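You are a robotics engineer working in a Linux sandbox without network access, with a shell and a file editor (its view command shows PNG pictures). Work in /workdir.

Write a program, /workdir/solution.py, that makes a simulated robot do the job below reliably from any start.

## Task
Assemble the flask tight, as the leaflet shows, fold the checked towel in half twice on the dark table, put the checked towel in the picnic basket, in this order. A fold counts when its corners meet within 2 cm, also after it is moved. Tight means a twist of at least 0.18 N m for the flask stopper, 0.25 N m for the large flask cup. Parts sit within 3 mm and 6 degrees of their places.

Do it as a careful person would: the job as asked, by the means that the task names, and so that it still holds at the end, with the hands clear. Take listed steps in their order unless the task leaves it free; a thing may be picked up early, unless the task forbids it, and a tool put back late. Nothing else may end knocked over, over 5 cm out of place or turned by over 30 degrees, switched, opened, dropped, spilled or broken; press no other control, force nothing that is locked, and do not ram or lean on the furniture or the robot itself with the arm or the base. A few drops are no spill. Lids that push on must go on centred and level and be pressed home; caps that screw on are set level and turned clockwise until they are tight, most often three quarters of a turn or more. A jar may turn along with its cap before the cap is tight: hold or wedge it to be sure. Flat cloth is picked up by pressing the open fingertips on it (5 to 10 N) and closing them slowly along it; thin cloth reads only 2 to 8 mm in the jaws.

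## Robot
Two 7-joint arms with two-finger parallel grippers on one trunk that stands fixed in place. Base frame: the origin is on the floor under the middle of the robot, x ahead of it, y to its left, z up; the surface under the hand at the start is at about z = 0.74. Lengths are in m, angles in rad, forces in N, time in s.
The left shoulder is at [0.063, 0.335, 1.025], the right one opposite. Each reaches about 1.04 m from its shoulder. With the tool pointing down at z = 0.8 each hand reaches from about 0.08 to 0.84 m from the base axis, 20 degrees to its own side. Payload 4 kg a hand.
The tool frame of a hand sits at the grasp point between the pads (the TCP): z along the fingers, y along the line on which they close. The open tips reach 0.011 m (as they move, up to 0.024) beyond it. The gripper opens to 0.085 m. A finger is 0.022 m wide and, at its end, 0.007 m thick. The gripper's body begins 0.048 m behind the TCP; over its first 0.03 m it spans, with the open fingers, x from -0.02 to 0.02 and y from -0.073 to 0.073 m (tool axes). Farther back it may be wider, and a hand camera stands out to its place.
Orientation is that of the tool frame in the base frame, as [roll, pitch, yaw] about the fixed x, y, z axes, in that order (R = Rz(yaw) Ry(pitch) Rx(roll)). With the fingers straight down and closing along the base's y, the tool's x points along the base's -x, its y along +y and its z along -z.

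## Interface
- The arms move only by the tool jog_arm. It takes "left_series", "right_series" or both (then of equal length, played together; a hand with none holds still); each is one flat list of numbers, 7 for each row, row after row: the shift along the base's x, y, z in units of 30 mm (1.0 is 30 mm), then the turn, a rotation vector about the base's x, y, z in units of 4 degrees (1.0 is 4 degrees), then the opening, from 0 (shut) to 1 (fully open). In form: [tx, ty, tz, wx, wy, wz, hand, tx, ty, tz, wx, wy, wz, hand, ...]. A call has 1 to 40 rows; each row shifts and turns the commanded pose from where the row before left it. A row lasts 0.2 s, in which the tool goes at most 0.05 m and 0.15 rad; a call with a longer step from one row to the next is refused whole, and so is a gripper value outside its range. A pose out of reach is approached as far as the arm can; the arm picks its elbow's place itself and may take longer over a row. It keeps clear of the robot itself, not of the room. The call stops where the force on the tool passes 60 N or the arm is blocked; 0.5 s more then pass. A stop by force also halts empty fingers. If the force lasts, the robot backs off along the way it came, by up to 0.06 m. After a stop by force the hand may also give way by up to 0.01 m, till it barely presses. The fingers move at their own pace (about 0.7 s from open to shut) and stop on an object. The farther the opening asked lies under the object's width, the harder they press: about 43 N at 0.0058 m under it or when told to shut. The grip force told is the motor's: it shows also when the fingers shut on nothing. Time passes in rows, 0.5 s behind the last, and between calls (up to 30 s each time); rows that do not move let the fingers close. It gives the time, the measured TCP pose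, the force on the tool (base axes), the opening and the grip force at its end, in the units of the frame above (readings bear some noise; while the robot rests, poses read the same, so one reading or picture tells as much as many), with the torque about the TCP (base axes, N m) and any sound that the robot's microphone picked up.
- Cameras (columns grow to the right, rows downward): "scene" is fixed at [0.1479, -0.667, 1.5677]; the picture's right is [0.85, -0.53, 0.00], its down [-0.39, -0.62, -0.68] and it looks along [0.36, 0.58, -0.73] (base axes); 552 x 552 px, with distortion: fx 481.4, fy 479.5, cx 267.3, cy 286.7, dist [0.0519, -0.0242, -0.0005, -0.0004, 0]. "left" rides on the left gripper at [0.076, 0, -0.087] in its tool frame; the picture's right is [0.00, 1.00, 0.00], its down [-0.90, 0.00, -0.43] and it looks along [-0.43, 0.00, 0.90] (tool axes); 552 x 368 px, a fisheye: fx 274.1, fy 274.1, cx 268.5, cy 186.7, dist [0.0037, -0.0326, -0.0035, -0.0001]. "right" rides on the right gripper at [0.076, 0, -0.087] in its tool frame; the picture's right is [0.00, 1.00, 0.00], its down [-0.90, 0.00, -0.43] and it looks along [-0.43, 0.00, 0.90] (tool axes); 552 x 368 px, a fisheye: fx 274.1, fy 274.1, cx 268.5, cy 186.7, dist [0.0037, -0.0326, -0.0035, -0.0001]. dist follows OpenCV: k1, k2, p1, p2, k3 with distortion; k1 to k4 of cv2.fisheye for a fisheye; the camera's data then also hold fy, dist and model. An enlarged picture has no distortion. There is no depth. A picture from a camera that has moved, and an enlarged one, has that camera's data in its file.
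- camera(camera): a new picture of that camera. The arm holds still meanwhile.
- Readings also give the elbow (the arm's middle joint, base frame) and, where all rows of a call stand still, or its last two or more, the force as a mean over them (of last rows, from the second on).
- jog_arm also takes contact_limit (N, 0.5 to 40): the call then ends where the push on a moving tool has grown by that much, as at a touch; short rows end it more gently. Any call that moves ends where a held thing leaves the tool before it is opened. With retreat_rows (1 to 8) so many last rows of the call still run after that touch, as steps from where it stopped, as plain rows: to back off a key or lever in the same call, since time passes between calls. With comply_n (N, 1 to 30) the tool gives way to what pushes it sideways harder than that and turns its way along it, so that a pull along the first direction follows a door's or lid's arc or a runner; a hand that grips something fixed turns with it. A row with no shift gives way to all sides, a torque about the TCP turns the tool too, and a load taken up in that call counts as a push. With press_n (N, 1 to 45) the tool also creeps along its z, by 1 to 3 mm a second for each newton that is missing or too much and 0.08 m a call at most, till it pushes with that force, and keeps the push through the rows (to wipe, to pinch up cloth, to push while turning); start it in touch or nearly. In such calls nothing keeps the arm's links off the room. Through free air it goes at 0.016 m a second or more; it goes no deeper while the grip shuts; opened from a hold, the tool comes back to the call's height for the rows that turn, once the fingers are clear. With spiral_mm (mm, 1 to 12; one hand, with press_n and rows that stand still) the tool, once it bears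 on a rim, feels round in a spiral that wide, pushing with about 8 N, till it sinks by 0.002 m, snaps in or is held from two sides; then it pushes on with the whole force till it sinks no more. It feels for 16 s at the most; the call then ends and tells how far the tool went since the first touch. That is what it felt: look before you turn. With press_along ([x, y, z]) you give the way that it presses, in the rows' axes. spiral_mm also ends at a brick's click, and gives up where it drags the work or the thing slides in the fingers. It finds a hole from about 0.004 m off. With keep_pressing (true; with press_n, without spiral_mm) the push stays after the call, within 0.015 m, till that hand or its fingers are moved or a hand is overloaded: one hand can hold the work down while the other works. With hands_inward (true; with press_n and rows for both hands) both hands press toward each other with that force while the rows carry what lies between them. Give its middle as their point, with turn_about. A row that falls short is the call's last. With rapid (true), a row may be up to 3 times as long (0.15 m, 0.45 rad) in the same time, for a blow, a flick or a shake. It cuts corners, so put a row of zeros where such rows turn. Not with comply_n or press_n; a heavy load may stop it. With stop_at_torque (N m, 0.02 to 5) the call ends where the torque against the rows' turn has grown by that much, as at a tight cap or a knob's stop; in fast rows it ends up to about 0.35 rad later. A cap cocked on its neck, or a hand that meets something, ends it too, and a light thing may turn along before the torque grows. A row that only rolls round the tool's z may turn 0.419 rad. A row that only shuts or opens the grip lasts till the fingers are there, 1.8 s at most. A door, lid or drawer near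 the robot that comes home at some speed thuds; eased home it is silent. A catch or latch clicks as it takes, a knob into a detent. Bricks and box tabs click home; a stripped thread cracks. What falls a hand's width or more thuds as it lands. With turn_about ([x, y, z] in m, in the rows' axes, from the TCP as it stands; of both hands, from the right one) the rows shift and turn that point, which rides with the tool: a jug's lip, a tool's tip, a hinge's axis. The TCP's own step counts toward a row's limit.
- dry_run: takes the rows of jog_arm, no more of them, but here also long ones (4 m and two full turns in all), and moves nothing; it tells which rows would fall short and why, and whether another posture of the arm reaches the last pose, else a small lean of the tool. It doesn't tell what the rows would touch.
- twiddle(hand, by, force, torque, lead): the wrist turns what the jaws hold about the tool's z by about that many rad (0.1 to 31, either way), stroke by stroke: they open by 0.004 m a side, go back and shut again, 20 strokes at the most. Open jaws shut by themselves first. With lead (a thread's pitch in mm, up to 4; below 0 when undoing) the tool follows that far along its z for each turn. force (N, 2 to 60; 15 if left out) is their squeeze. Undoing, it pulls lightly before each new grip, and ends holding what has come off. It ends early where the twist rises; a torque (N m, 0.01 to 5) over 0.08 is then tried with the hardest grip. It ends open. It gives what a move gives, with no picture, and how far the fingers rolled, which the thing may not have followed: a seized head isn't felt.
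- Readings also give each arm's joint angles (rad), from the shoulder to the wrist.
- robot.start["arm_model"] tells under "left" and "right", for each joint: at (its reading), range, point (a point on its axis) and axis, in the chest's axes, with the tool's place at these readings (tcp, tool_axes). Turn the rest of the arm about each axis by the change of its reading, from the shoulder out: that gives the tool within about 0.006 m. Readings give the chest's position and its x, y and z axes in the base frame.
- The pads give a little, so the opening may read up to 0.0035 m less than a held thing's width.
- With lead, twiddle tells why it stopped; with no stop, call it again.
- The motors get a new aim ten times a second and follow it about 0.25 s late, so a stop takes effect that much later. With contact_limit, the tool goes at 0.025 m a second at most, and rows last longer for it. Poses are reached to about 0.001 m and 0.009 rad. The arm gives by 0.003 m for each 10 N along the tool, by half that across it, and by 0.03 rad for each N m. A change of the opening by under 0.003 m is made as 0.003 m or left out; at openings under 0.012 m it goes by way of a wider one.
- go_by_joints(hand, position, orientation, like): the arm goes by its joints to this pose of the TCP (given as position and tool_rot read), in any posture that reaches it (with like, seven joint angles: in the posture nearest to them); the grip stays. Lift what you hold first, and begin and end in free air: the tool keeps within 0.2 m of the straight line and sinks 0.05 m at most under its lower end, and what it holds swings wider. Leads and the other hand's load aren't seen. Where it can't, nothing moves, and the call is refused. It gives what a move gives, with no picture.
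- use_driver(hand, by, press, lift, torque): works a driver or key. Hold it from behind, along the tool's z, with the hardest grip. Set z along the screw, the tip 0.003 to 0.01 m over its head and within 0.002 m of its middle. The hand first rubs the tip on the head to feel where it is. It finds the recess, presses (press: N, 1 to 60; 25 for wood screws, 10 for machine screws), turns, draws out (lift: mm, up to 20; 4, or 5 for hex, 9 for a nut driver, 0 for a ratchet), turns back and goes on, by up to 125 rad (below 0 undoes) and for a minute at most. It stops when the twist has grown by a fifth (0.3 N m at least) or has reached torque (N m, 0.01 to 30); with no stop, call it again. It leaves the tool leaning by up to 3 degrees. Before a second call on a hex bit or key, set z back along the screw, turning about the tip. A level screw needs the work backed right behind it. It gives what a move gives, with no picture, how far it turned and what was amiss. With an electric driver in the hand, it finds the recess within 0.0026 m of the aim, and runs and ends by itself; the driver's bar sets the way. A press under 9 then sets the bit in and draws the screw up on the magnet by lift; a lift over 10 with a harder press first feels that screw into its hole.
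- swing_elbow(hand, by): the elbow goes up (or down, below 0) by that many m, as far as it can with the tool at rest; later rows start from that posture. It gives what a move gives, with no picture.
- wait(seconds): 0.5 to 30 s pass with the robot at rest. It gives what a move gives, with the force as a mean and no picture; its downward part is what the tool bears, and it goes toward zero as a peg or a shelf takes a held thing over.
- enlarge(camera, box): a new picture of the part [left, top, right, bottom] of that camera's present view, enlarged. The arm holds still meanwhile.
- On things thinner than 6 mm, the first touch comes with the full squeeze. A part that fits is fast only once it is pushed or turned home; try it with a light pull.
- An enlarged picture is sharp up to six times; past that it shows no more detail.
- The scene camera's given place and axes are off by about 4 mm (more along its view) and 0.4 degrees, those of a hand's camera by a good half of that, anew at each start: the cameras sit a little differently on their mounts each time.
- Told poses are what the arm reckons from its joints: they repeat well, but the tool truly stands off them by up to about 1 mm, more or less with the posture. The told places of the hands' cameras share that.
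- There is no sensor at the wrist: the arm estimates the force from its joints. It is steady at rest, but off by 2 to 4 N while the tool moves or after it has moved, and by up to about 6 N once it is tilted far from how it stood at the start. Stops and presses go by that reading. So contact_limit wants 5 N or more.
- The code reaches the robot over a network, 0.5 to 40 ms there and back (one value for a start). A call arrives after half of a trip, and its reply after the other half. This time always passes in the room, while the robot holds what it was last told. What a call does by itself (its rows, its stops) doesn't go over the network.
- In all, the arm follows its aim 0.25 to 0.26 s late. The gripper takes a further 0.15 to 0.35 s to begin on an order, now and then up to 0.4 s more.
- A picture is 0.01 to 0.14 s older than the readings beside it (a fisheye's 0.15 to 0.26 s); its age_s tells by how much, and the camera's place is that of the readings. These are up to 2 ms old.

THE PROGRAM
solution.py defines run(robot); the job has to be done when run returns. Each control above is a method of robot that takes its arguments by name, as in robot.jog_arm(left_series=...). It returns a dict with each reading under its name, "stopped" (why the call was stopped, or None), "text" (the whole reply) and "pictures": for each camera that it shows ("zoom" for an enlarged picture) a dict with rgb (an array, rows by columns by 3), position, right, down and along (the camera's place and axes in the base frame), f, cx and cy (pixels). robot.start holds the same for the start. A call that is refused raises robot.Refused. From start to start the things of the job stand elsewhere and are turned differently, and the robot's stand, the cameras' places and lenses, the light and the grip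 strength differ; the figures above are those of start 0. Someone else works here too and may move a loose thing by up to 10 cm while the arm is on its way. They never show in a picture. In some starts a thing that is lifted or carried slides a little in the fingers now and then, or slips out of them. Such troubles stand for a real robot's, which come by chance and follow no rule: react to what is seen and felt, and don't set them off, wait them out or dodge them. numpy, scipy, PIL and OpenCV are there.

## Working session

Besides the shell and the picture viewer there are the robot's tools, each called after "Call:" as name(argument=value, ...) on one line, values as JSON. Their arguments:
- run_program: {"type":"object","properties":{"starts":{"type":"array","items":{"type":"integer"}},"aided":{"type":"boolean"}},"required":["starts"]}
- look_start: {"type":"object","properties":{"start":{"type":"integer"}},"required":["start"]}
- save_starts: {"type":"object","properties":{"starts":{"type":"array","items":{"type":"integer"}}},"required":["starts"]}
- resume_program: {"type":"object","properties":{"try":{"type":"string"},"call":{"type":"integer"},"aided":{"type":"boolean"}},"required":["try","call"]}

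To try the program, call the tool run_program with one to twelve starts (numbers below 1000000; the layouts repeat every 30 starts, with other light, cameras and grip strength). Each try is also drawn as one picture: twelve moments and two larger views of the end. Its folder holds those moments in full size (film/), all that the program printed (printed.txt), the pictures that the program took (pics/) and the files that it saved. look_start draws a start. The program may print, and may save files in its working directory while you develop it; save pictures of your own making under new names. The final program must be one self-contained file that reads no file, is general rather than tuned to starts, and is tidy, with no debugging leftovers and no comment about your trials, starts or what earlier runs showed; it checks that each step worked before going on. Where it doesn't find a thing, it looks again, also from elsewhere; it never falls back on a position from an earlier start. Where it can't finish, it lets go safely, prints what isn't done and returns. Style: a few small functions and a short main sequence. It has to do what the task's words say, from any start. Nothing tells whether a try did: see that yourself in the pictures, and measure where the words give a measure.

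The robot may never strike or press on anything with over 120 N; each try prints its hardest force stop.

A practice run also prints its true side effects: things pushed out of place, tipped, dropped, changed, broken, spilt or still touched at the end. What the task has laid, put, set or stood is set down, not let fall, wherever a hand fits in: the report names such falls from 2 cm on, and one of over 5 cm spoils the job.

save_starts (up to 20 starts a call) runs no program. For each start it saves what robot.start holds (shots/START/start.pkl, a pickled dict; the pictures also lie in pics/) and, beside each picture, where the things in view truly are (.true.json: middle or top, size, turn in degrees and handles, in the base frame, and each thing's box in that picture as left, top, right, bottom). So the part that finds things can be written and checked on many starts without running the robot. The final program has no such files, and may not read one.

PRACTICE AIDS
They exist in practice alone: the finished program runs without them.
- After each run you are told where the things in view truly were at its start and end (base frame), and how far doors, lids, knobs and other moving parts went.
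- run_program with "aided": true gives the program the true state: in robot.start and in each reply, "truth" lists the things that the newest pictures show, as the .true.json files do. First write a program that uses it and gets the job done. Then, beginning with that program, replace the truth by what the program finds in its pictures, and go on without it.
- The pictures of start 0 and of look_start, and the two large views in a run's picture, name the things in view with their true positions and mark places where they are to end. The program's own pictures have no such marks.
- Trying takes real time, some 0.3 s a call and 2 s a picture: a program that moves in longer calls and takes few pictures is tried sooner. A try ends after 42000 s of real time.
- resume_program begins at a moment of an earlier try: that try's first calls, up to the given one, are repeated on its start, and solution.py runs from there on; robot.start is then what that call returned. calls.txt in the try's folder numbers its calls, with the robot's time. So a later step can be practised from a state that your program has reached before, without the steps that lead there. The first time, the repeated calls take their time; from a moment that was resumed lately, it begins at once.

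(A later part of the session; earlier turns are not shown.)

Call:
run_program(starts=[197,198,170,173,175,176,178,119,141,181,190,172], aided=true)

```text
start 197: the program ran to its end; ended at 2816 s after 1315 calls; force stops 0; side effects: none; picture: runs/090_start197/film.png
truly, at the start (base frame, m): tea flask middle [0.514, -0.006, 0.821], turned -78.0 degrees; cork sleeve middle [0.386, 0.451, 0.77], turned 150.0 degrees; grip band middle [0.595, 0.31, 0.749], turned -57.0 degrees; shoulder ring middle [0.531, 0.112, 0.745], turned 73.0 degrees; leaf infuser middle [0.687, 0.191, 0.765], turned -102.0 degrees; stopper seal middle [0.313, 0.267, 0.746], turned 115.0 degrees; small flask cup middle [0.537, 0.222, 0.764], turned 0.0 degrees; flask stopper middle [0.399, 0.183, 0.751], turned -17.0 degrees; large flask cup middle [0.458, 0.346, 0.771], turned 149.0 degrees; checked towel middle [0.487, -0.207, 0.764], its own corners [[0.494, -0.179, 0.741], [0.558, -0.321, 0.745], [0.483, -0.218, 0.814], [0.444, -0.081, 0.741]], 26% lying open; dark table top [0.53, 0.36, 0.74], turned -90.0 degrees; picnic basket top [0.441, -0.488, 0.745], turned -86.0 degrees; flask leaflet middle [0.713, -0.164, 0.883], turned -89.0 degrees
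truly, at the end (base frame, m): tea flask middle [0.672, 0.474, 0.821], turned -140.0 degrees; cork sleeve middle [0.671, 0.474, 0.8], turned 100.0 degrees; grip band middle [0.671, 0.474, 0.839], turned -44.0 degrees; shoulder ring middle [0.671, 0.474, 0.875], turned 8.0 degrees; large flask cup middle [0.672, 0.474, 0.911], turned -129.0 degrees; checked towel middle [0.462, -0.001, 0.742], its own corners [[0.61, -0.221, 0.754], [0.617, 0.206, 0.757], [0.312, 0.215, 0.745], [0.312, -0.213, 0.755]], 97% lying open; dark table top [0.53, 0.36, 0.74], turned -90.0 degrees; picnic basket top [0.441, -0.488, 0.745], turned -86.0 degrees; flask leaflet middle [0.713, -0.164, 0.883], turned -89.0 degrees; red airlock middle [0.58, 0.493, 0.778], turned -90.0 degrees; picnic basket middle [0.441, -0.488, 0.767], turned -86.0 degrees; blue airlock middle [0.58, 0.555, 0.778], turned -90.0 degrees; drying block middle [0.58, 0.555, 0.753], turned -90.0 degrees; airlock bell middle [0.46, 0.55, 0.755], turned -90.0 degrees
the shoulder ring slid in the fingers; trying again
the shoulder ring slid in the fingers; trying again
the stopper seal slid in the fingers; trying again
the towel does not lie well folded in the basket; beginning the towel anew
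done; beginning the towel anew
the corners of the second fold don't meet; beginning the towel anew
Not done: fold the towel, put it in the basket (time).

start 198: the program ran to its end; ended at 2942 s after 1506 calls; force stops 0; side effects: none; picture: runs/090_start198/film.png
truly, at the start (base frame, m): tea flask middle [0.555, 0.114, 0.821], turned 180.0 degrees; cork sleeve middle [0.698, 0.335, 0.77], turned -180.0 degrees; grip band middle [0.491, 0.338, 0.749], turned 86.0 degrees; shoulder ring middle [0.68, 0.235, 0.745], turned 165.0 degrees; leaf infuser middle [0.579, 0.235, 0.765], turned -169.0 degrees; stopper seal middle [0.416, 0.083, 0.746], turned -172.0 degrees; small flask cup middle [0.405, 0.301, 0.764], turned -164.0 degrees; flask stopper middle [0.673, 0.085, 0.751], turned -81.0 degrees; large flask cup middle [0.444, 0.015, 0.771], turned -79.0 degrees; checked towel middle [0.521, -0.234, 0.761], its own corners [[0.55, -0.176, 0.741], [0.569, -0.349, 0.755], [0.521, -0.259, 0.781], [0.485, -0.125, 0.741]], 24% lying open; dark table top [0.58, 0.31, 0.74], turned -90.0 degrees; picnic basket top [0.543, -0.528, 0.745], turned -80.0 degrees; flask leaflet middle [0.743, -0.175, 0.883], turned -91.0 degrees
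truly, at the end (base frame, m): tea flask middle [0.714, 0.49, 0.821], turned -148.0 degrees; cork sleeve middle [0.714, 0.49, 0.8], turned -156.0 degrees; grip band middle [0.714, 0.489, 0.839], turned -122.0 degrees; shoulder ring middle [0.714, 0.489, 0.875], turned 179.0 degrees; large flask cup middle [0.714, 0.49, 0.911], turned 148.0 degrees; checked towel middle [0.566, 0.159, 0.751], its own corners [[0.644, 0.258, 0.751], [0.642, 0.174, 0.741], [0.616, 0.225, 0.741], [0.385, 0.242, 0.741]], 32% lying open; dark table top [0.58, 0.31, 0.74], turned -90.0 degrees; picnic basket top [0.543, -0.528, 0.745], turned -80.0 degrees; red airlock middle [0.63, 0.443, 0.778], turned -90.0 degrees; blue airlock middle [0.63, 0.505, 0.778], turned -90.0 degrees; airlock bell middle [0.51, 0.5, 0.755], turned -90.0 degrees; drying block middle [0.63, 0.505, 0.753], turned -90.0 degrees; yellow vented lid middle [0.415, 0.49, 0.75], turned -90.0 degrees; yellow airlock middle [0.63, 0.567, 0.778], turned -90.0 degrees; airlock bell middle [0.51, 0.57, 0.755], turned -90.0 degrees; red vented lid middle [0.415, 0.565, 0.75], turned -90.0 degrees
the towel does not lie well folded in the basket; beginning the towel anew
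the fingers did not get the towel; trying again
the corners of the second fold don't meet; beginning the towel anew
the towel does not lie well folded in the basket; beginning the towel anew
the corners of the second fold don't meet; beginning the towel anew
the corners of the second fold don't meet; beginning the towel anew
Not done: fold the towel, put it in the basket (time).

start 170: the program ran to its end; ended at 3140 s after 1596 calls; force stops 0; side effects: none; picture: runs/090_start170/film.png
truly, at the start (base frame, m): tea flask middle [0.619, 0.173, 0.821], turned -26.0 degrees; cork sleeve middle [0.658, 0.443, 0.77], turned 177.0 degrees; grip band middle [0.439, 0.304, 0.749], turned 82.0 degrees; shoulder ring middle [0.457, 0.167, 0.745], turned 24.0 degrees; leaf infuser middle [0.513, 0.253, 0.765], turned -25.0 degrees; stopper seal middle [0.379, 0.19, 0.746], turned 152.0 degrees; small flask cup middle [0.476, 0.503, 0.764], turned 160.0 degrees; flask stopper middle [0.354, 0.108, 0.751], turned -80.0 degrees; large flask cup middle [0.562, 0.396, 0.771], turned 62.0 degrees; checked towel middle [0.477, -0.181, 0.762], its own corners [[0.482, -0.14, 0.741], [0.557, -0.296, 0.741], [0.488, -0.208, 0.808], [0.414, -0.083, 0.741]], 26% lying open; dark table top [0.58, 0.41, 0.74], turned -90.0 degrees; picnic basket top [0.505, -0.447, 0.745], turned -92.0 degrees; flask leaflet middle [0.764, -0.115, 0.883], turned -90.0 degrees
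truly, at the end (base frame, m): tea flask middle [0.746, 0.462, 0.821], turned -12.0 degrees; cork sleeve middle [0.746, 0.461, 0.8], turned 139.0 degrees; grip band middle [0.746, 0.462, 0.839], turned 87.0 degrees; shoulder ring middle [0.746, 0.462, 0.875], turned 30.0 degrees; large flask cup middle [0.746, 0.462, 0.911], turned -133.0 degrees; checked towel middle [0.504, -0.438, 0.749], its own corners [[0.614, -0.375, 0.752], [0.615, -0.37, 0.755], [0.607, -0.363, 0.761], [0.611, -0.376, 0.749]], 26% lying open; dark table top [0.58, 0.41, 0.74], turned -90.0 degrees; picnic basket top [0.505, -0.447, 0.745], turned -92.0 degrees; picnic basket middle [0.505, -0.447, 0.767], turned -92.0 degrees
the jaws did not get the towel's four layers; beginning the towel anew
the towel does not lie well folded in the basket; beginning the towel anew
the towel does not lie well folded in the basket; beginning the towel anew
the towel does not lie well folded in the basket; beginning the towel anew
the towel does not lie well folded in the basket; beginning the towel anew
Not done: fold the towel, put it in the basket (time).

start 173: the program ran to its end; ended at 2832 s after 1386 calls; force stops 0; side effects: none; picture: runs/090_start173/film.png
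truly, at the start (base frame, m): tea flask middle [0.601, 0.144, 0.821], turned 12.0 degrees; cork sleeve middle [0.454, 0.291, 0.77], turned -29.0 degrees; grip band middle [0.459, 0.135, 0.749], turned -148.0 degrees; shoulder ring middle [0.36, 0.185, 0.745], turned 98.0 degrees; leaf infuser middle [0.431, 0.435, 0.765], turned 73.0 degrees; stopper seal middle [0.362, 0.446, 0.746], turned 16.0 degrees; small flask cup middle [0.605, 0.366, 0.764], turned 135.0 degrees; flask stopper middle [0.738, 0.328, 0.751], turned 163.0 degrees; large flask cup middle [0.62, 0.28, 0.771], turned 12.0 degrees; checked towel middle [0.541, -0.173, 0.764], its own corners [[0.557, -0.109, 0.741], [0.618, -0.279, 0.745], [0.536, -0.188, 0.806], [0.493, -0.07, 0.741]], 24% lying open; dark table top [0.58, 0.41, 0.74], turned -90.0 degrees; picnic basket top [0.607, -0.452, 0.745], turned -89.0 degrees; flask leaflet middle [0.743, -0.07, 0.883], turned -88.0 degrees; picnic basket middle [0.607, -0.452, 0.767], turned -89.0 degrees; red airlock middle [0.63, 0.543, 0.778], turned -90.0 degrees
truly, at the end (base frame, m): tea flask middle [0.535, 0.474, 0.821], turned 8.0 degrees; cork sleeve middle [0.535, 0.475, 0.8], turned -127.0 degrees; grip band middle [0.535, 0.475, 0.839], turned -119.0 degrees; shoulder ring middle [0.536, 0.474, 0.875], turned 107.0 degrees; large flask cup middle [0.535, 0.474, 0.911], turned -170.0 degrees; checked towel middle [0.559, 0.016, 0.747], its own corners [[0.366, 0.189, 0.741], [0.547, 0.003, 0.759], [0.619, -0.23, 0.743], [0.652, 0.192, 0.755]], 47% lying open; dark table top [0.58, 0.41, 0.74], turned -90.0 degrees; picnic basket top [0.607, -0.452, 0.745], turned -89.0 degrees; flask leaflet middle [0.743, -0.07, 0.883], turned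 -88.0 degrees; picnic basket middle [0.607, -0.452, 0.767], turned -89.0 degrees; red airlock middle [0.63, 0.543, 0.778], turned -90.0 degrees; blue airlock middle [0.63, 0.605, 0.778], turned -90.0 degrees
the fingers did not get the towel; trying again
the towel did not follow both hands; trying again
the towel does not lie well folded in the basket; beginning the towel anew
the towel does not lie well folded in the basket; beginning the towel anew
the towel does not lie well folded in the basket; beginning the towel anew
Not done: fold the towel, put it in the basket (time).

start 175: the program ran to its end; ended at 2908 s after 1448 calls; force stops 0; side effects: none; picture: runs/090_start175/film.png
truly, at the start (base frame, m): tea flask middle [0.55, 0.09, 0.821], turned -21.0 degrees; cork sleeve middle [0.684, 0.193, 0.77], turned 86.0 degrees; grip band middle [0.54, 0.204, 0.749], turned -40.0 degrees; shoulder ring middle [0.674, 0.344, 0.745], turned 42.0 degrees; leaf infuser middle [0.317, 0.121, 0.765], turned -6.0 degrees; stopper seal middle [0.503, 0.313, 0.746], turned 0.0 degrees; small flask cup middle [0.411, 0.079, 0.764], turned -173.0 degrees; flask stopper middle [0.458, 0.216, 0.751], turned 66.0 degrees; large flask cup middle [0.437, 0.404, 0.771], turned 139.0 degrees; checked towel middle [0.457, -0.227, 0.762], its own corners [[0.456, -0.184, 0.741], [0.562, -0.282, 0.749], [0.466, -0.24, 0.794], [0.393, -0.103, 0.741]], 25% lying open; dark table top [0.53, 0.36, 0.74], turned -90.0 degrees; picnic basket top [0.51, -0.495, 0.745], turned -91.0 degrees; flask leaflet middle [0.714, -0.165, 0.883], turned -90.0 degrees
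truly, at the end (base frame, m): tea flask middle [0.685, 0.475, 0.821], turned 5.0 degrees; cork sleeve middle [0.685, 0.475, 0.8], turned 103.0 degrees; grip band middle [0.685, 0.474, 0.839], turned -18.0 degrees; shoulder ring middle [0.685, 0.474, 0.875], turned 40.0 degrees; large flask cup middle [0.685, 0.475, 0.911], turned -79.0 degrees; checked towel middle [0.542, -0.004, 0.744], its own corners [[0.614, -0.269, 0.747], [0.389, 0.074, 0.744], [0.594, 0.25, 0.766], [0.375, -0.072, 0.741]], 58% lying open; dark table top [0.53, 0.36, 0.74], turned -90.0 degrees; picnic basket top [0.51, -0.495, 0.745], turned -91.0 degrees; flask leaflet middle [0.714, -0.165, 0.883], turned -90.0 degrees; red airlock middle [0.58, 0.493, 0.778], turned -90.0 degrees; picnic basket middle [0.51, -0.495, 0.767], turned -91.0 degrees; blue airlock middle [0.58, 0.555, 0.778], turned -90.0 degrees; drying block middle [0.58, 0.555, 0.753], turned -90.0 degrees; airlock bell middle [0.46, 0.55, 0.755], turned -90.0 degrees; yellow airlock middle [0.58, 0.617, 0.778], turned -90.0 degrees; yellow vented lid middle [0.365, 0.54, 0.75], turned -90.0 degrees
the towel does not lie well folded in the basket; beginning the towel anew
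the towel does not lie well folded in the basket; beginning the towel anew
the corners of the second fold don't meet; beginning the towel anew
the towel does not lie well folded in the basket; beginning the towel anew
Not done: fold the towel, put it in the basket (time).

start 176: the program ran to its end; ended at 2866 s after 1440 calls; force stops 0; side effects: none; picture: runs/090_start176/film.png
truly, at the start (base frame, m): tea flask middle [0.461, 0.269, 0.821], turned 115.0 degrees; cork sleeve middle [0.442, 0.45, 0.77], turned -89.0 degrees; grip band middle [0.332, 0.224, 0.749], turned -79.0 degrees; shoulder ring middle [0.39, 0.115, 0.745], turned 1.0 degrees; leaf infuser middle [0.645, 0.2, 0.765], turned -49.0 degrees; stopper seal middle [0.326, 0.305, 0.746], turned 103.0 degrees; small flask cup middle [0.469, 0.082, 0.764], turned -76.0 degrees; flask stopper middle [0.548, 0.391, 0.751], turned 61.0 degrees; large flask cup middle [0.494, -0.007, 0.771], turned 45.0 degrees; checked towel middle [0.417, -0.208, 0.764], its own corners [[0.431, -0.15, 0.741], [0.496, -0.247, 0.781], [0.418, -0.214, 0.796], [0.35, -0.109, 0.741]], 26% lying open; dark table top [0.53, 0.36, 0.74], turned -90.0 degrees; picnic basket top [0.439, -0.52, 0.745], turned -92.0 degrees; flask leaflet middle [0.706, -0.136, 0.883], turned -89.0 degrees; red airlock middle [0.58, 0.493, 0.778], turned -90.0 degrees; blue airlock middle [0.58, 0.555, 0.778], turned -90.0 degrees; airlock bell middle [0.46, 0.55, 0.755], turned -90.0 degrees
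truly, at the end (base frame, m): tea flask middle [0.477, 0.476, 0.821], turned 102.0 degrees; cork sleeve middle [0.476, 0.476, 0.8], turned -82.0 degrees; grip band middle [0.476, 0.476, 0.839], turned -23.0 degrees; shoulder ring middle [0.477, 0.475, 0.875], turned 12.0 degrees; large flask cup middle [0.477, 0.476, 0.911], turned -123.0 degrees; checked towel middle [0.567, -0.025, 0.748], its own corners [[0.579, -0.243, 0.741], [0.53, 0.153, 0.754], [0.493, 0.185, 0.746], [0.546, -0.22, 0.755]], 39% lying open; dark table top [0.53, 0.36, 0.74], turned -90.0 degrees; picnic basket top [0.439, -0.52, 0.745], turned -92.0 degrees; flask leaflet middle [0.706, -0.136, 0.883], turned -89.0 degrees; red airlock middle [0.58, 0.493, 0.778], turned -90.0 degrees; picnic basket middle [0.439, -0.52, 0.767], turned -92.0 degrees; blue airlock middle [0.58, 0.555, 0.778], turned -90.0 degrees; drying block middle [0.58, 0.555, 0.753], turned -90.0 degrees; airlock bell middle [0.46, 0.55, 0.755], turned -90.0 degrees
the left arm was stopped on its way; trying again
the corners of the second fold don't meet; beginning the towel anew
the corners of the second fold don't meet; beginning the towel anew
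the towel does not lie well folded in the basket; beginning the towel anew
the corners of the second fold don't meet; beginning the towel anew
the corners of the second fold don't meet; beginning the towel anew
Not done: fold the towel, put it in the basket (time).

start 178: the program ran to its end; ended at 2711 s after 1323 calls; force stops 0; side effects: none; picture: runs/090_start178/film.png
truly, at the start (base frame, m): tea flask middle [0.448, 0.072, 0.821], turned 151.0 degrees; cork sleeve middle [0.508, 0.412, 0.77], turned 4.0 degrees; grip band middle [0.629, -0.074, 0.749], turned 112.0 degrees; shoulder ring middle [0.67, 0.099, 0.745], turned 2.0 degrees; leaf infuser middle [0.575, 0.201, 0.765], turned 7.0 degrees; stopper seal middle [0.671, 0.318, 0.746], turned 19.0 degrees; small flask cup middle [0.434, 0.208, 0.764], turned 115.0 degrees; flask stopper middle [0.53, 0.103, 0.751], turned 58.0 degrees; large flask cup middle [0.385, 0.358, 0.771], turned -26.0 degrees; checked towel middle [0.476, -0.269, 0.761], its own corners [[0.486, -0.219, 0.741], [0.554, -0.373, 0.749], [0.485, -0.288, 0.79], [0.438, -0.16, 0.741]], 25% lying open; dark table top [0.58, 0.31, 0.74], turned -90.0 degrees; picnic basket top [0.541, -0.544, 0.745], turned -100.0 degrees; flask leaflet middle [0.766, -0.175, 0.883], turned -89.0 degrees
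truly, at the end (base frame, m): tea flask middle [0.732, 0.475, 0.821], turned 139.0 degrees; cork sleeve middle [0.732, 0.475, 0.8], turned -38.0 degrees; grip band middle [0.732, 0.475, 0.839], turned -73.0 degrees; shoulder ring middle [0.732, 0.475, 0.875], turned -120.0 degrees; large flask cup middle [0.732, 0.475, 0.911], turned 85.0 degrees; checked towel middle [0.519, -0.008, 0.742], its own corners [[0.653, 0.215, 0.757], [0.682, -0.206, 0.745], [0.375, -0.228, 0.741], [0.362, 0.191, 0.754]], 95% lying open; dark table top [0.58, 0.31, 0.74], turned -90.0 degrees; picnic basket top [0.541, -0.544, 0.745], turned -100.0 degrees; flask leaflet middle [0.766, -0.175, 0.883], turned -89.0 degrees; red airlock middle [0.63, 0.443, 0.778], turned -90.0 degrees; blue airlock middle [0.63, 0.505, 0.778], turned -90.0 degrees; drying block middle [0.63, 0.505, 0.753], turned -90.0 degrees; airlock bell middle [0.51, 0.5, 0.755], turned -90.0 degrees; picnic basket middle [0.541, -0.544, 0.767], turned -100.0 degrees; yellow airlock middle [0.63, 0.567, 0.778], turned -90.0 degrees; yellow vented lid middle [0.415, 0.49, 0.75], turned -90.0 degrees
the grip band slid in the fingers; trying again
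the towel does not lie well folded in the basket; beginning the towel anew
the fingers did not get the towel; trying again
the towel does not lie well folded in the basket; beginning the towel anew
the towel does not lie well folded in the basket; beginning the towel anew
Not done: fold the towel, put it in the basket (time).

start 119: the program ran to its end; ended at 2710 s after 1247 calls; force stops 0; side effects: none; picture: runs/090_start119/film.png
truly, at the start (base frame, m): tea flask middle [0.539, -0.053, 0.821], turned -166.0 degrees; cork sleeve middle [0.582, 0.069, 0.77], turned -106.0 degrees; grip band middle [0.282, 0.222, 0.749], turned 81.0 degrees; shoulder ring middle [0.572, 0.21, 0.745], turned -8.0 degrees; leaf infuser middle [0.48, 0.101, 0.765], turned 62.0 degrees; stopper seal middle [0.489, -0.178, 0.746], turned 41.0 degrees; small flask cup middle [0.339, -0.15, 0.764], turned 10.0 degrees; flask stopper middle [0.653, 0.144, 0.751], turned -77.0 degrees; large flask cup middle [0.403, 0.09, 0.771], turned 106.0 degrees; checked towel middle [0.39, -0.349, 0.763], its own corners [[0.41, -0.282, 0.741], [0.461, -0.457, 0.741], [0.375, -0.369, 0.815], [0.358, -0.236, 0.741]], 26% lying open; dark table top [0.48, 0.21, 0.74], turned -90.0 degrees; picnic basket top [0.426, -0.602, 0.745], turned -90.0 degrees; flask leaflet middle [0.664, -0.315, 0.883], turned -90.0 degrees; picnic basket middle [0.426, -0.602, 0.767], turned -90.0 degrees
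truly, at the end (base frame, m): tea flask middle [0.64, 0.459, 0.821], turned 121.0 degrees; cork sleeve middle [0.64, 0.459, 0.8], turned -141.0 degrees; grip band middle [0.64, 0.459, 0.839], turned -94.0 degrees; shoulder ring middle [0.64, 0.459, 0.875], turned -92.0 degrees; large flask cup middle [0.64, 0.459, 0.911], turned -130.0 degrees; checked towel middle [0.414, -0.049, 0.742], its own corners [[0.216, 0.133, 0.747], [0.312, -0.277, 0.752], [0.595, -0.223, 0.767], [0.507, 0.19, 0.757]], 98% lying open; dark table top [0.48, 0.21, 0.74], turned -90.0 degrees; picnic basket top [0.426, -0.602, 0.745], turned -90.0 degrees; yellow vented lid middle [0.315, 0.39, 0.75], turned -90.0 degrees; airlock bell middle [0.41, 0.4, 0.755], turned -90.0 degrees; red airlock middle [0.53, 0.343, 0.778], turned -90.0 degrees; flask leaflet middle [0.664, -0.315, 0.883], turned -90.0 degrees; red vented lid middle [0.315, 0.465, 0.75], turned -90.0 degrees; blue airlock middle [0.53, 0.405, 0.778], turned -90.0 degrees; airlock bell middle [0.41, 0.47, 0.755], turned -90.0 degrees; drying block middle [0.53, 0.405, 0.753], turned -90.0 degrees
the left arm was stopped on its way; trying again
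the fingers missed the grip band; trying again
the towel did not follow both hands; beginning the towel anew
the towel did not follow both hands; beginning the towel anew
the towel did not follow both hands; beginning the towel anew
Not done: fold the towel, put it in the basket (time).

start 141: the program ran to its end; ended at 437 s after 278 calls; force stops 0; side effects: none; picture: runs/090_start141/film.png
truly, at the start (base frame, m): tea flask middle [0.706, -0.241, 0.821], turned 68.0 degrees; cork sleeve middle [0.659, -0.045, 0.77], turned 108.0 degrees; grip band middle [0.606, -0.37, 0.749], turned 127.0 degrees; shoulder ring middle [0.545, -0.215, 0.745], turned -152.0 degrees; leaf infuser middle [0.581, 0.064, 0.765], turned -137.0 degrees; stopper seal middle [0.597, -0.137, 0.746], turned -46.0 degrees; small flask cup middle [0.422, 0.036, 0.764], turned -177.0 degrees; flask stopper middle [0.462, -0.341, 0.751], turned 5.0 degrees; large flask cup middle [0.491, -0.037, 0.771], turned 13.0 degrees; checked towel middle [0.465, -0.547, 0.763], its own corners [[0.482, -0.486, 0.741], [0.564, -0.601, 0.792], [0.47, -0.572, 0.803], [0.427, -0.438, 0.741]], 25% lying open; dark table top [0.58, 0.01, 0.74], turned -90.0 degrees; picnic basket top [0.528, -0.856, 0.745], turned -90.0 degrees; flask leaflet middle [0.759, -0.511, 0.883], turned -90.0 degrees; red airlock middle [0.63, 0.143, 0.778], turned -90.0 degrees
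truly, at the end (base frame, m): tea flask middle [0.535, -0.308, 0.821], turned -23.0 degrees; cork sleeve middle [0.535, -0.307, 0.8], turned 90.0 degrees; grip band middle [0.536, -0.307, 0.839], turned 180.0 degrees; shoulder ring middle [0.467, -0.296, 0.745], turned -54.0 degrees; leaf infuser middle [0.581, 0.064, 0.765], turned -137.0 degrees; stopper seal middle [0.597, -0.137, 0.746], turned -46.0 degrees; small flask cup middle [0.422, 0.036, 0.764], turned -177.0 degrees; flask stopper middle [0.46, -0.343, 0.752], turned 5.0 degrees; large flask cup middle [0.491, -0.037, 0.771], turned 13.0 degrees; checked towel middle [0.465, -0.547, 0.763], its own corners [[0.482, -0.486, 0.741], [0.564, -0.601, 0.792], [0.47, -0.572, 0.803], [0.427, -0.438, 0.741]], 25% lying open; dark table top [0.58, 0.01, 0.74], turned -90.0 degrees; picnic basket top [0.528, -0.856, 0.745], turned -90.0 degrees; flask leaflet middle [0.759, -0.511, 0.883], turned -90.0 degrees
the shoulder ring did not go on; trying again
the shoulder ring slid in the fingers; trying again
the shoulder ring slid in the fingers; trying again
the shoulder ring slid in the fingers; trying again
the shoulder ring slid in the fingers; trying again
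the shoulder ring slid in the fingers; trying again
Not done: assemble the flask, fold the towel, put it in the basket (mount kept going wrong).

start 181: the program ran to its end; ended at 2746 s after 1274 calls; force stops 0; side effects: none; picture: runs/090_start181/film.png
truly, at the start (base frame, m): tea flask middle [0.44, 0.211, 0.821], turned 138.0 degrees; cork sleeve middle [0.559, 0.097, 0.77], turned 79.0 degrees; grip band middle [0.665, 0.183, 0.749], turned 174.0 degrees; shoulder ring middle [0.39, 0.114, 0.745], turned 108.0 degrees; leaf infuser middle [0.386, -0.065, 0.765], turned -173.0 degrees; stopper seal middle [0.5, -0.141, 0.746], turned 47.0 degrees; small flask cup middle [0.373, -0.194, 0.764], turned -40.0 degrees; flask stopper middle [0.64, -0.054, 0.751], turned 54.0 degrees; large flask cup middle [0.544, -0.048, 0.771], turned 141.0 degrees; checked towel middle [0.413, -0.38, 0.762], its own corners [[0.421, -0.325, 0.741], [0.503, -0.482, 0.748], [0.432, -0.397, 0.789], [0.371, -0.274, 0.741]], 27% lying open; dark table top [0.53, 0.16, 0.74], turned -90.0 degrees; picnic basket top [0.5, -0.69, 0.745], turned -90.0 degrees; flask leaflet middle [0.714, -0.353, 0.883], turned -89.0 degrees; red airlock middle [0.58, 0.293, 0.778], turned -90.0 degrees; airlock bell middle [0.46, 0.35, 0.755], turned -90.0 degrees; yellow vented lid middle [0.365, 0.34, 0.75], turned -90.0 degrees
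truly, at the end (base frame, m): tea flask middle [0.67, 0.386, 0.821], turned 146.0 degrees; cork sleeve middle [0.671, 0.386, 0.8], turned 111.0 degrees; grip band middle [0.67, 0.385, 0.839], turned -165.0 degrees; shoulder ring middle [0.671, 0.386, 0.875], turned 134.0 degrees; large flask cup middle [0.67, 0.386, 0.911], turned -10.0 degrees; checked towel middle [0.478, -0.081, 0.742], its own corners [[0.31, -0.285, 0.741], [0.35, 0.146, 0.741], [0.585, 0.108, 0.75], [0.602, -0.284, 0.761]], 88% lying open; dark table top [0.53, 0.16, 0.74], turned -90.0 degrees; picnic basket top [0.5, -0.69, 0.745], turned -90.0 degrees; flask leaflet middle [0.714, -0.353, 0.883], turned -89.0 degrees; red airlock middle [0.58, 0.293, 0.778], turned -90.0 degrees; blue airlock middle [0.58, 0.355, 0.778], turned -90.0 degrees; drying block middle [0.58, 0.355, 0.753], turned -90.0 degrees; airlock bell middle [0.46, 0.35, 0.755], turned -90.0 degrees; yellow airlock middle [0.58, 0.417, 0.778], turned -90.0 degrees; yellow vented lid middle [0.365, 0.34, 0.75], turned -90.0 degrees; airlock bell middle [0.46, 0.42, 0.755], turned -90.0 degrees
the towel did not follow both hands; trying again
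the towel did not follow both hands; trying again
the towel does not lie well folded in the basket; beginning the towel anew
the corners of the second fold don't meet; beginning the towel anew
Not done: fold the towel, put it in the basket (time).

start 190: the program ran to its end; ended at 371 s after 256 calls; force stops 0; side effects: none; picture: runs/090_start190/film.png
truly, at the start (base frame, m): tea flask middle [0.381, 0.576, 0.821], turned -138.0 degrees; cork sleeve middle [0.571, 0.578, 0.77], turned -44.0 degrees; grip band middle [0.655, 0.423, 0.749], turned 121.0 degrees; shoulder ring middle [0.45, 0.469, 0.745], turned -96.0 degrees; leaf infuser middle [0.7, 0.544, 0.765], turned -175.0 degrees; stopper seal middle [0.468, 0.6, 0.746], turned 11.0 degrees; small flask cup middle [0.573, 0.494, 0.764], turned 87.0 degrees; flask stopper middle [0.57, 0.21, 0.751], turned 7.0 degrees; large flask cup middle [0.375, 0.381, 0.771], turned 101.0 degrees; checked towel middle [0.473, 0.101, 0.763], its own corners [[0.474, 0.151, 0.741], [0.536, 0.076, 0.778], [0.483, 0.091, 0.795], [0.385, 0.195, 0.741]], 24% lying open; dark table top [0.58, 0.61, 0.74], turned -90.0 degrees; picnic basket top [0.609, -0.241, 0.745], turned -87.0 degrees; flask leaflet middle [0.704, 0.102, 0.883], turned -92.0 degrees
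truly, at the end (base frame, m): tea flask middle [0.49, 0.338, 0.821], turned -172.0 degrees; cork sleeve middle [0.49, 0.337, 0.8], turned -85.0 degrees; grip band middle [0.49, 0.337, 0.839], turned 113.0 degrees; shoulder ring middle [0.489, 0.337, 0.875], turned -114.0 degrees; leaf infuser middle [0.49, 0.337, 0.885], turned 166.0 degrees; stopper seal middle [0.468, 0.6, 0.746], turned 11.0 degrees; small flask cup middle [0.573, 0.494, 0.764], turned 87.0 degrees; flask stopper middle [0.57, 0.21, 0.751], turned 7.0 degrees; large flask cup middle [0.375, 0.381, 0.771], turned 101.0 degrees; checked towel middle [0.473, 0.101, 0.763], its own corners [[0.474, 0.151, 0.741], [0.536, 0.076, 0.778], [0.483, 0.091, 0.795], [0.385, 0.195, 0.741]], 24% lying open; dark table top [0.58, 0.61, 0.74], turned -90.0 degrees; picnic basket top [0.609, -0.241, 0.745], turned -87.0 degrees; flask leaflet middle [0.704, 0.102, 0.883], turned -92.0 degrees
the leaf infuser did not go on; trying again
the fingers missed the tea flask; trying again
Not done: assemble the flask, fold the towel, put it in the basket (the tea flask is nowhere to be seen).

start 172: the program ran to its end; ended at 2602 s after 1115 calls; force stops 0; side effects: none; picture: runs/090_start172/film.png
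truly, at the start (base frame, m): tea flask middle [0.511, 0.04, 0.821], turned 51.0 degrees; cork sleeve middle [0.673, 0.335, 0.77], turned 95.0 degrees; grip band middle [0.848, 0.136, 0.749], turned 159.0 degrees; shoulder ring middle [0.672, 0.21, 0.745], turned 57.0 degrees; leaf infuser middle [0.518, 0.306, 0.765], turned -73.0 degrees; stopper seal middle [0.467, 0.226, 0.746], turned -147.0 degrees; small flask cup middle [0.776, 0.05, 0.764], turned -139.0 degrees; flask stopper middle [0.558, 0.214, 0.751], turned -28.0 degrees; large flask cup middle [0.675, 0.041, 0.771], turned -152.0 degrees; checked towel middle [0.601, -0.244, 0.762], its own corners [[0.595, -0.181, 0.741], [0.718, -0.317, 0.741], [0.614, -0.255, 0.797], [0.53, -0.156, 0.741]], 25% lying open; dark table top [0.68, 0.31, 0.74], turned -90.0 degrees; picnic basket top [0.592, -0.452, 0.745], turned -95.0 degrees; picnic basket middle [0.592, -0.452, 0.767], turned -95.0 degrees; flask leaflet middle [0.837, -0.216, 0.883], turned -89.0 degrees
truly, at the end (base frame, m): tea flask middle [0.822, 0.475, 0.821], turned 88.0 degrees; cork sleeve middle [0.823, 0.476, 0.8], turned 112.0 degrees; grip band middle [0.823, 0.476, 0.839], turned -46.0 degrees; shoulder ring middle [0.822, 0.475, 0.875], turned 70.0 degrees; large flask cup middle [0.822, 0.475, 0.911], turned 54.0 degrees; checked towel middle [0.584, -0.45, 0.75], its own corners [[0.702, -0.394, 0.748], [0.701, -0.414, 0.746], [0.694, -0.392, 0.746], [0.698, -0.391, 0.747]], 26% lying open; dark table top [0.68, 0.31, 0.74], turned -90.0 degrees; picnic basket top [0.592, -0.452, 0.745], turned -95.0 degrees; picnic basket middle [0.592, -0.452, 0.767], turned -95.0 degrees
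the towel does not lie well folded in the basket; beginning the towel anew
the towel does not lie well folded in the basket; beginning the towel anew
Not done: fold the towel, put it in the basket (time).
```

```bash
cd /workdir; python3 /tmp/z3.py 090 | cut -c1-200; grep -h "TOP\|DEVERR" runs/090_*/log.txt | cut -c1-150; grep -h "calibrate" runs/090_*/log.txt | cut -c1-120
```

```text
119.0 k0 n4 182s flat[1,1,17,6] | S[3,2,1,1] 7 4 aim -2.5 >>  not follow both hands
119.1 k0 n14 807s flat[1,4,1,3] | S[3,6,1,1] 12 5 aim -4.3 >>  not follow both hands
119.2 k0 n6 327s flat[1,1,1,2] | S[1,2,1,1] 8 2 aim -3.0 >>  not follow both hands
119.3 k0
170.0 k0 n6 233s flat[6,1,3,27] | S[8,3,1,1] 7 4 aim -4.7 | [11,1,3,2] xy 10 G 13 est 18(l18,h0) cl13.2 >> he towel's four layers
170.1 k0 n7 279s flat[1,3,18,24] | S[5,4,1,2] 4 2 aim -2.9 | [9,4,6,4] xy 9 G 11 est 14(l14,h0) cl4.0 | [16,8,12,10] xy 8 G 9 est 34(l13,h14) >> l folded in the basket
170.2 k0 n9 355s flat[1,1,6,11] | S[6,1,1,1] 6 4 aim -0.7 | [11,8,6,5] xy 16 G 16 est 14(l14,h0) cl4.0 | [19,15,15,13] xy 10 G 10 est 45(l15,h8) >> l folded in the basket
170.3 k0 n5 170s flat[4,4,16,14] | S[5,9,1,1] 7 12 aim -1.8 | [12,4,8,7] xy 7 G 10 est 14(l14,h0) cl4.0 | [22,9,17,15] xy 11 G 17 est 29(l11,h5) >> l folded in the basket
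170.4 k0 n7 300s flat[4,1,18,19] | S[8,4,1,1] 8 7 aim -2.7 | [13,3,6,5] xy 8 G 12 est 16(l16,h0) cl4.0 | [21,9,15,12] xy 13 G 18 est 26(l13,h8) >> l folded in the basket
172.0 k0 n14 1060s flat[2,3,1,3] | S[9,5,1,1] 8 5 aim -1.4 | [14,1,4,4] xy 10 G 14 est 13(l13,h0) cl4.3 | [20,6,10,10] xy 14 G 17 est 26(l19,h22) >> l folded in the basket
172.1 k0 n8 399s flat[1,1,8,23] | S[2,1,1,5] 3 20 aim -3.2 | [3,1,1,1] xy 19 G 19 est 14(l14,h0) cl4.3 | [7,6,8,6] xy 23 G 23 est 32(l17,h8) >> l folded in the basket
173.0 k0 n17 883s flat[1,23,3,2] | S[2,26,1,1] 2 31 aim -0.1 | [3,1,3,2] xy 8 G 8 est 17(l17,h0) cl4.9 | [8,6,7,7] xy 13 G 13 est 33(l13,h31) >> l folded in the basket
173.1 k0 n7 284s flat[1,11,17,2] | S[1,12,1,5] 4 11 aim -2.5 | [3,1,2,1] xy 6 G 6 est 12(l12,h0) cl4.9 | [7,6,6,6] xy 8 G 9 est 40(l12,h37) >> l folded in the basket
173.2 k0 n5 179s flat[1,15,18,1] | S[2,20,1,6] 3 22 aim -0.2 | [3,1,1,1] xy 8 G 8 est 16(l16,h0) cl5.3 | [9,6,6,6] xy 10 G 11 est 31(l10,h30) >> l folded in the basket
173.3 k0
175.0 k0 n9 407s flat[1,9,12,16] | S[4,11,4,1] 8 10 aim -2.4 | [5,1,5,2] xy 12 G 12 est 17(l17,h0) cl3.9 | [7,6,9,8] xy 18 G 18 est 29(l14,h8) >> l folded in the basket
175.1 k0 n10 462s flat[1,3,12,18] | S[7,10,6,1] 5 10 aim -0.7 | [10,3,9,7] xy 9 G 10 est 16(l16,h0) cl4.8 | [13,10,12,14] xy 10 G 10 est 23(l19,h13) >> l folded in the basket
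175.2 k0 n6 235s flat[8,6,3,1] | S[16,7,4,3] 14 5 aim -2.3 | [28,5,7,1] xy 26 G 38 est 21(l21,h0) >> second fold don't meet
175.3 k0 n6 237s flat[9,4,1,6] | S[11,8,2,1] 9 9 aim -1.6 | [12,1,9,7] xy 7 G 11 est 10(l10,h0) cl4.8 | [18,6,16,14] xy 5 G 12 est 35(l12,h7) >> l folded in the basket
175.4 k0
176.0 k0 n7 317s flat[1,1,7,18] | S[2,2,2,1] 7 4 aim -5.0 | [1,1,1,2] xy 54 G 54 est 62(l62,h0) >> second fold don't meet
176.1 k0 n4 114s flat[6,1,6,8] | S[6,4,1,1] 8 8 aim -3.8 | [9,3,1,9] xy 45 G 45 >> second fold don't meet
176.2 k0 n5 204s flat[15,1,15,3] | S[15,2,3,1] 13 3 aim -3.0 | [21,4,8,5] xy 8 G 17 est 13(l13,h0) cl4.9 | [31,11,20,14] xy 11 G 20 est 48(l16,h-2) >> l folded in the basket
176.3 k0 n8 295s flat[5,5,26,13] | S[8,9,6,2] 3 8 aim -1.9 | [15,1,16,6] xy 32 G 35 est 47(l47,h0) >> second fold don't meet
176.4 k0 n8 376s flat[3,2,19,16] | S[8,4,1,1] 7 5 aim -4.8 | [11,10,8,7] xy 45 G 45 est 32(l32,h0) FLAP >> second fold don't meet
176.5 k0
178.0 k0 n5 210s flat[1,12,1,1] | S[4,29,2,18] 4 12 aim -0.5 | [8,1,6,3] xy 14 G 14 est 13(l13,h0) cl4.7 | [16,6,14,8] xy 7 G 10 est 72(l8,h-15) >> l folded in the basket
178.1 k0 n13 635s flat[7,13,3,34] | S[8,18,1,3] 8 16 aim -0.6 | [16,1,4,5] xy 11 G 16 est 10(l10,h0) cl4.7 | [22,6,9,9] xy 7 G 16 >> l folded in the basket
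178.2 k0 n6 251s flat[10,5,9,30] | S[17,8,1,1] 16 8 aim -1.3 | [21,3,4,5] xy 7 G 19 est 16(l16,h0) cl4.7 | [25,7,9,8] xy 8 G 18 est 36(l15,h2) >> l folded in the basket
178.3 k0
181.0 k0 n22 1226s flat[1,6,1,23] | S[3,21,4,13] 10 31 aim 3.4 | [1,22,1,17] xy 27 G 31 est 14(l14,h0) cl4.3 | [9,25,6,18] xy 32 G 33 est 30(l14,h22) >> l folded in the basket
181.1 k0 n7 284s flat[1,1,21,21] | S[2,2,2,2] 18 6 aim -6.0 | [17,8,1,8] xy 36 G 37 est 22(l22,h0) >> second fold don't meet
181.2 k0
197.0 k0 n8 502s flat[1,1,7,19] | S[3,2,1,1] 4 2 aim -4.5 | [2,1,1,6] xy 19 G 19 est 19(l19,h0) cl4.8 | [18,9,8,14] xy 105 G 106 est 42(l21,h5) FLAP >> l folded in the basket
197.1 k0 n5 240s flat[1,12,16,13] | S[3,14,1,1] 3 15 aim -2.5 | [6,1,3,2] xy 12 G 13 est 16(l16,h0) cl5.1 | [13,6,11,8] xy 11 G 11 est 20(l14,h8) >> done
197.2 k0 n8 469s flat[4,5,11,1] | S[12,5,4,1] 8 4 aim -3.4 | [13,1,9,2] xy 33 G 34 est 33(l33,h0) >> second fold don't meet
197.3 k0
198.0 k0 n4 123s flat[1,1,6,14] | S[2,2,1,1] 2 3 aim -1.6 | [5,1,4,2] xy 5 G 5 est 12(l12,h0) cl4.0 | [11,6,8,6] xy 10 G 11 est 34(l15,h33) >> l folded in the basket
198.1 k0 n10 425s flat[4,5,24,25] | S[7,7,2,6] 5 7 aim -1.3 | [7,1,1,2] xy 71 G 71 >> second fold don't meet
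198.2 k0 n6 250s flat[5,12,15,13] | S[7,16,1,9] 6 7 aim -1.0 | [14,1,6,1] xy 12 G 16 est 13(l13,h0) cl4.4 | [21,6,14,7] xy 8 G 16 est 30(l12,h29) >> l folded in the basket
198.3 k0 n10 454s flat[19,3,5,1] | S[21,13,1,9] 20 5 aim 0.3 | [21,5,1,3] xy 62 G 64 >> second fold don't meet
198.4 k0 n4 166s flat[10,12,1,18] | S[14,15,11,1] 3 15 aim -0.0 | [15,1,10,10] xy 52 G 53 >> second fold don't meet
198.5 k0
    TOP est [27.6 13.2 14.5] true [-1.9 -4.1 10. ]
    TOP est [31.4 30.9  8.1] true [-1.7 -4.2 13. ]
    TOP est [25.2 13.2  5.2] true [-5.9  0.1 16. ]
    TOP est [24.9  1.   8. ] true [-8.   0.9 15. ]
    TOP est [ 6.3 13.1 21.5] true [-7.3  0.7 14. ]
    TOP est [26.7 14.9  7.5] true [-0.4 -4.4  2. ]
    TOP est [  4.1 -12.4  30.8] true [-7.   0.2  2. ]
    TOP est [ -5.4 -15.3  36.7] true [-5.4 -0.9  1. ]
    TOP est [ 3.7 -9.3 29.7] true [-5.  -0.2  3. ]
    TOP est [19.9 19.6  7.7] true [-4.7 -3.9  3. ]
    TOP est [14.1 13.1 12.7] true [ -1.8 -11.    8. ]
    TOP est [26.7 20.9  6.9] true [-4.1 -0.8 12. ]
    TOP est [38.4 29.4 -1.5] true [-10.3  -2.9  25. ]
    TOP est [ 52.6  46.3 -14.7] true [ 0.1 -0.4 10. ]
    TOP est [31.6 17.7  2.3] true [-7.2  1.  19. ]
    TOP est [20.1 -3.3 21.8] true [-0.6 12.1 19. ]
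    TOP est [26.1 33.   5.3] true [-71.9 -82.9  12. ]
    TOP est [16.6  6.9  8.4] true [-3.2 -8.6  7. ]
    TOP est [ 2.5 -8.6 33. ] true [-7.5 -0.7  5. ]
    TOP est [ 2.9 -1.4 29.4] true [-2.2  0.7 15. ]
calibrate left [-0.7376 -0.7716  0.    ] [ 0.  -0.1 -0.2  0.1  0.1  0. ]
calibrate right [-1.956   0.7587  2.1225] [ 0.2 -0.1  0.  -0.2 -0.   0.1 -0.  -0.1 -0.2  0.3]
calibrate right [-1.3479 -0.1106  0.    ] [ 0. -0. -0.  0.  0.  0.]
calibrate left [ 0.981  0.136 -0.   ] [-0.1 -0.1 -0.   0.2  0.1 -0.1]
calibrate right [ 0.1267  1.3361 -2.2121] [-0.1  0.2 -0.2  0.   0.1  0.   0.3 -0.2 -0.1 -0.1]
calibrate left [-1.2081  0.6477  0.    ] [-0.  0.  0.  0. -0. -0.]
calibrate right [ 0.134  -1.6934  0.935 ] [-0.1  0.2 -0.1 -0.   0.   0.   0.  -0.   0.1 -0.2]
calibrate left [-0.0163 -1.1955 -0.    ] [ 0.1  0.  -0.1 -0.1 -0.   0.1]
calibrate right [ 3.6143 -0.1813 -0.3693] [-0.3  0.1  0.   0.1  0.  -0.1  0.1  0.1  0.1 -0.3]
calibrate left [0.6253 0.6704 0.    ] [ 0.  -0.1 -0.1  0.1  0.1  0. ]
calibrate right [ 2.3987 -0.8995  5.6783] [-0.1  0.3 -0.1  0.2  0.1 -0.1  0.1 -0.2  0.  -0.2]
calibrate left [ 0.1005 -0.7069  0.    ] [-0.   0.   0.1  0.  -0.  -0. ]
calibrate right [-1.5025 -1.3361 -2.54  ] [-0.1 -0.2 -0.2 -0.   0.1  0.1  0.4  0.2 -0.2  0. ]
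calibrate left [-1.2451 -2.6931  0.    ] [ 0.1  0.  -0.1 -0.1  0.   0.1]
calibrate right [-3.3595  0.7437  3.4455] [-0.2  0.4 -0.  -0.   0.   0.   0.   0.1  0.1 -0.5]
calibrate left [0.1343 1.9339 0.    ] [-0.  -0.   0.   0.1  0.  -0. ]
calibrate right [-0.4237 -0.8153  2.0158] [ 0.1 -0.1 -0.  -0.  -0.2 -0.   0.1 -0.1  0.1  0.2]
calibrate left [ 1.0317 -1.5846  0.    ] [-0. -0.  0.  0. -0. -0.]
calibrate left [-2.0244  0.4447  0.    ] [ 0.1  0.1  0.  -0.2 -0.1  0.1]
calibrate right [-0.1145 -3.4363 -5.938 ] [-0.2  0.2 -0.3 -0.1  0.1  0.1  0.5  0.1 -0.  -0.3]
calibrate left [-3.5362  1.4644  0.    ] [-0.   0.1  0.1 -0.  -0.1 -0. ]
calibrate right [ 2.5348  0.9438 -1.4641] [-0.   0.1  0.2  0.2  0.  -0.2 -0.5 -0.1  0.4 -0.1]
```

```bash
cd /workdir; sed -n '/^def slip/,$p' src/d_flask.py
```

```text
def slip(part, before, after):
    """How far the load's top has shifted between two sights of it in the hand."""
    (first, radius), (second, _), inner = before, after, (slice(20, -20),) * 2
    rims = np.min([np.abs(radius - rim) for rim in rims_of(part)], 0) < 0.005
    match = cv2.matchTemplate(second, np.float32((first - first[rims].mean()) * rims)[inner], cv2.TM_CCORR)
    log("slip", np.subtract(cv2.minMaxLoc(match)[3], 20) * 0.3)
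    return 0.0003 * length(np.subtract(cv2.minMaxLoc(match)[3], 20))


def take(arms, table, part):
    """The builder takes a part with its fingers upright, once it stands where that can be done."""
    builder = arms[0]
    if grasp_attitude(builder, table, table.things[part.name]) is None:
        spots = table.spots(part.name, table.things[FLASK.name].xy, 0.12)
        move(arms, table, part.name, (xy for xy in spots if grasp_attitude(builder, table, Thing(xy, part)) is not None))
    thing = find(*arms, table, part.name)
    attitude = grasp_attitude(builder, table, thing)
    if attitude is None:
        raise Mishap(f"the {part.name} got out of reach")
    pick(builder, table, thing, attitude)


def lower_onto(arm, xy, depth):
    """Lower the TCP over the flask, feeling for the way in if need be; True if it bears at that height.
    A thread may take hold somewhat higher."""
    for spiral, slack in ((0, 0.003), (3, 0.007 if arm.load.part.thread else 0.003)):
        if spiral:
            arm.go(pause=2, press_n=8, spiral_mm=spiral)
            show(arm, "spiral")
            xy = arm.position[:2]
        touched = not arm.go(at(xy, depth - 0.012), pause=1, contact_limit=7)
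        log("over seat", arm.position[2] - TABLE - depth, touched)
        if arm.position[2] - TABLE < depth + slack:
            return touched
    return False


def hold_flask(holder, table, xy):
    """Take the flask by its sleeve from the side and press it to the table; returns the way back."""
    def approach(turn):
        attitude = np.array([bearing(xy - holder.shoulder[:2]) + turn, 1.35, 0])
        back = -np.append(heading(attitude[0]), 0)
        return [(at(xy, height) + out * back, attitude) for out, height in ((0.2, 0.37), (0.1, 0.115), (0, 0.092))]

    ways = [way for way in map(approach, (0, 0.15, -0.15, 0.3, -0.3)) if all(holder.reaches(*pose) for pose in way)]
    ways.sort(key=lambda way: -min(hand_room(table, way, JAWS, but=[FLASK.name]), 0.015))
    holder.grip(JAWS)
    way = next((way for way in ways if holder.swing(*way[0])), None)
    if way is None:
        raise Mishap("the second hand cannot reach the flask")
    holder.go(*way[1])
    holder.settle(*way[2])
    holder.grip(0)
    holder.go(pause=3, press_n=16, press_along=[0, 0, -1], keep_pressing=True)
    show(holder, "holding")
    return way[::-1]


def release_flask(holder, way):
    holder.go(holder.position + 0.0003 * UP)
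    holder.grip(JAWS)
    for pose in way[1:]:
        holder.go(*pose)
    holder.swing(*rest_pose(holder))


def tighten(arm, part):
    """Screw the held part down its whole thread; True once a further stroke meets the full twist at its start."""
    turned = 0
    for _ in range(4):
        reply = arm.call("twiddle", hand=arm.side, by=20, force=20, torque=TWISTS[part.name], lead=1000 * LEAD)
        arm.resync()
        arm.width = arm.opening
        turned += reply["fingers rolled"]
        show(arm, "twiddle"); log("   ", tru(arm, part.name))
        if "twist at the wrist rose" in reply["text"] and reply["fingers rolled"] < 1:
            return turned > 0.7 * 2 * np.pi * part.thread / LEAD
    return False


def topped_with(part):
    """The flask with this part on top; till the large cup is on, it is still taken by its own shoulder."""
    height = part.seat + part.height
    topped = part._replace(name=FLASK.name, radius=FLASK.radius, height=height)
    return topped if part is LARGE_CUP else topped._replace(waist=FLASK.waist, hold=height - RING.seat - RING.height - 0.002)


def mount(arms, table, part):
    """Take a part and seat it on the flask."""
    builder, holder = arms
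    set_up(arms, table, 0.06)
    take(arms, table, part)
    hang, gripped = builder.load.hang, in_hand(builder)
    xy, flask = find(*arms, table, FLASK.name)[:2]
    if not workable(arms, table, xy):
        raise Mishap("the flask was shifted")
    if slip(part, gripped, in_hand(builder)) > 0.0015 or not holds(builder):
        raise Mishap(f"the {part.name} slid in the fingers")
    attitude = np.array([bearing(xy - builder.shoulder[:2]), 0, 0])
    travel(builder, table, at(xy, flask.height + hang + 0.025), attitude)
    builder.settle(at(xy, flask.height + hang + 0.01), attitude)
    if not lower_onto(builder, xy, max(part.seat + part.thread + hang, flask.height - PALM)):
        builder.go(at(builder.aim, flask.height + hang + 0.02))
        raise Mishap(f"the {part.name} did not go on")
    if part is not SLEEVE:
        builder.go(pause=3, press_n=10)
    tight = True
    if part.thread:
        way = hold_flask(holder, table, builder.position[:2])
        tight = tighten(builder, part)
    let_go(builder)
    builder.go(at(builder.aim, max(flask.height, part.seat + part.height) + 0.04))
    if part.thread:
        release_flask(holder, way)
    if not tight:
        raise Failure(f"the {part.name} did not get tight")
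    if part.seat + part.height > flask.height:
        table.parts[FLASK.name] = topped_with(part)
        table.things[FLASK.name] = Thing(builder.position[:2], table.parts[FLASK.name])


def assemble(arms):
    """Build the flask up from its parts, in the leaflet's order; returns it as it stands then."""
    views = survey(arms)
    pickle.dump(views, open("survey.pkl", "wb"))
    table = Table(views)
    for part in (FLASK, *PARTS):
        places = candidates(part, views, lambda xy: table.holds(xy) & (table.apart(xy) > 0.035))
        table.things[part.name] = Thing(places[0] if places else np.array([table.front + 0.2, 0.2]), part)
        log("first", part.name, np.round(V["scores"], 2), miss(arms[0], part.name, table.things[part.name].xy, True))
        table.wipe(table.things[part.name].xy, part.radius)
    arms = share_roles(arms, table)
    log("builder", arms[0].side)
    persist(arms, table, set_up, 0.1)
    persist(arms, table, calibrate_on_flask)
    for part in PARTS:
        persist(arms, table, mount, part)
        log("mounted", part.name, arms[0].readings["clock"])
    flask = persist(arms, table, lambda arms, table: find(*arms, table, FLASK.name))
    rest_both(arms, table)
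    return flask
```

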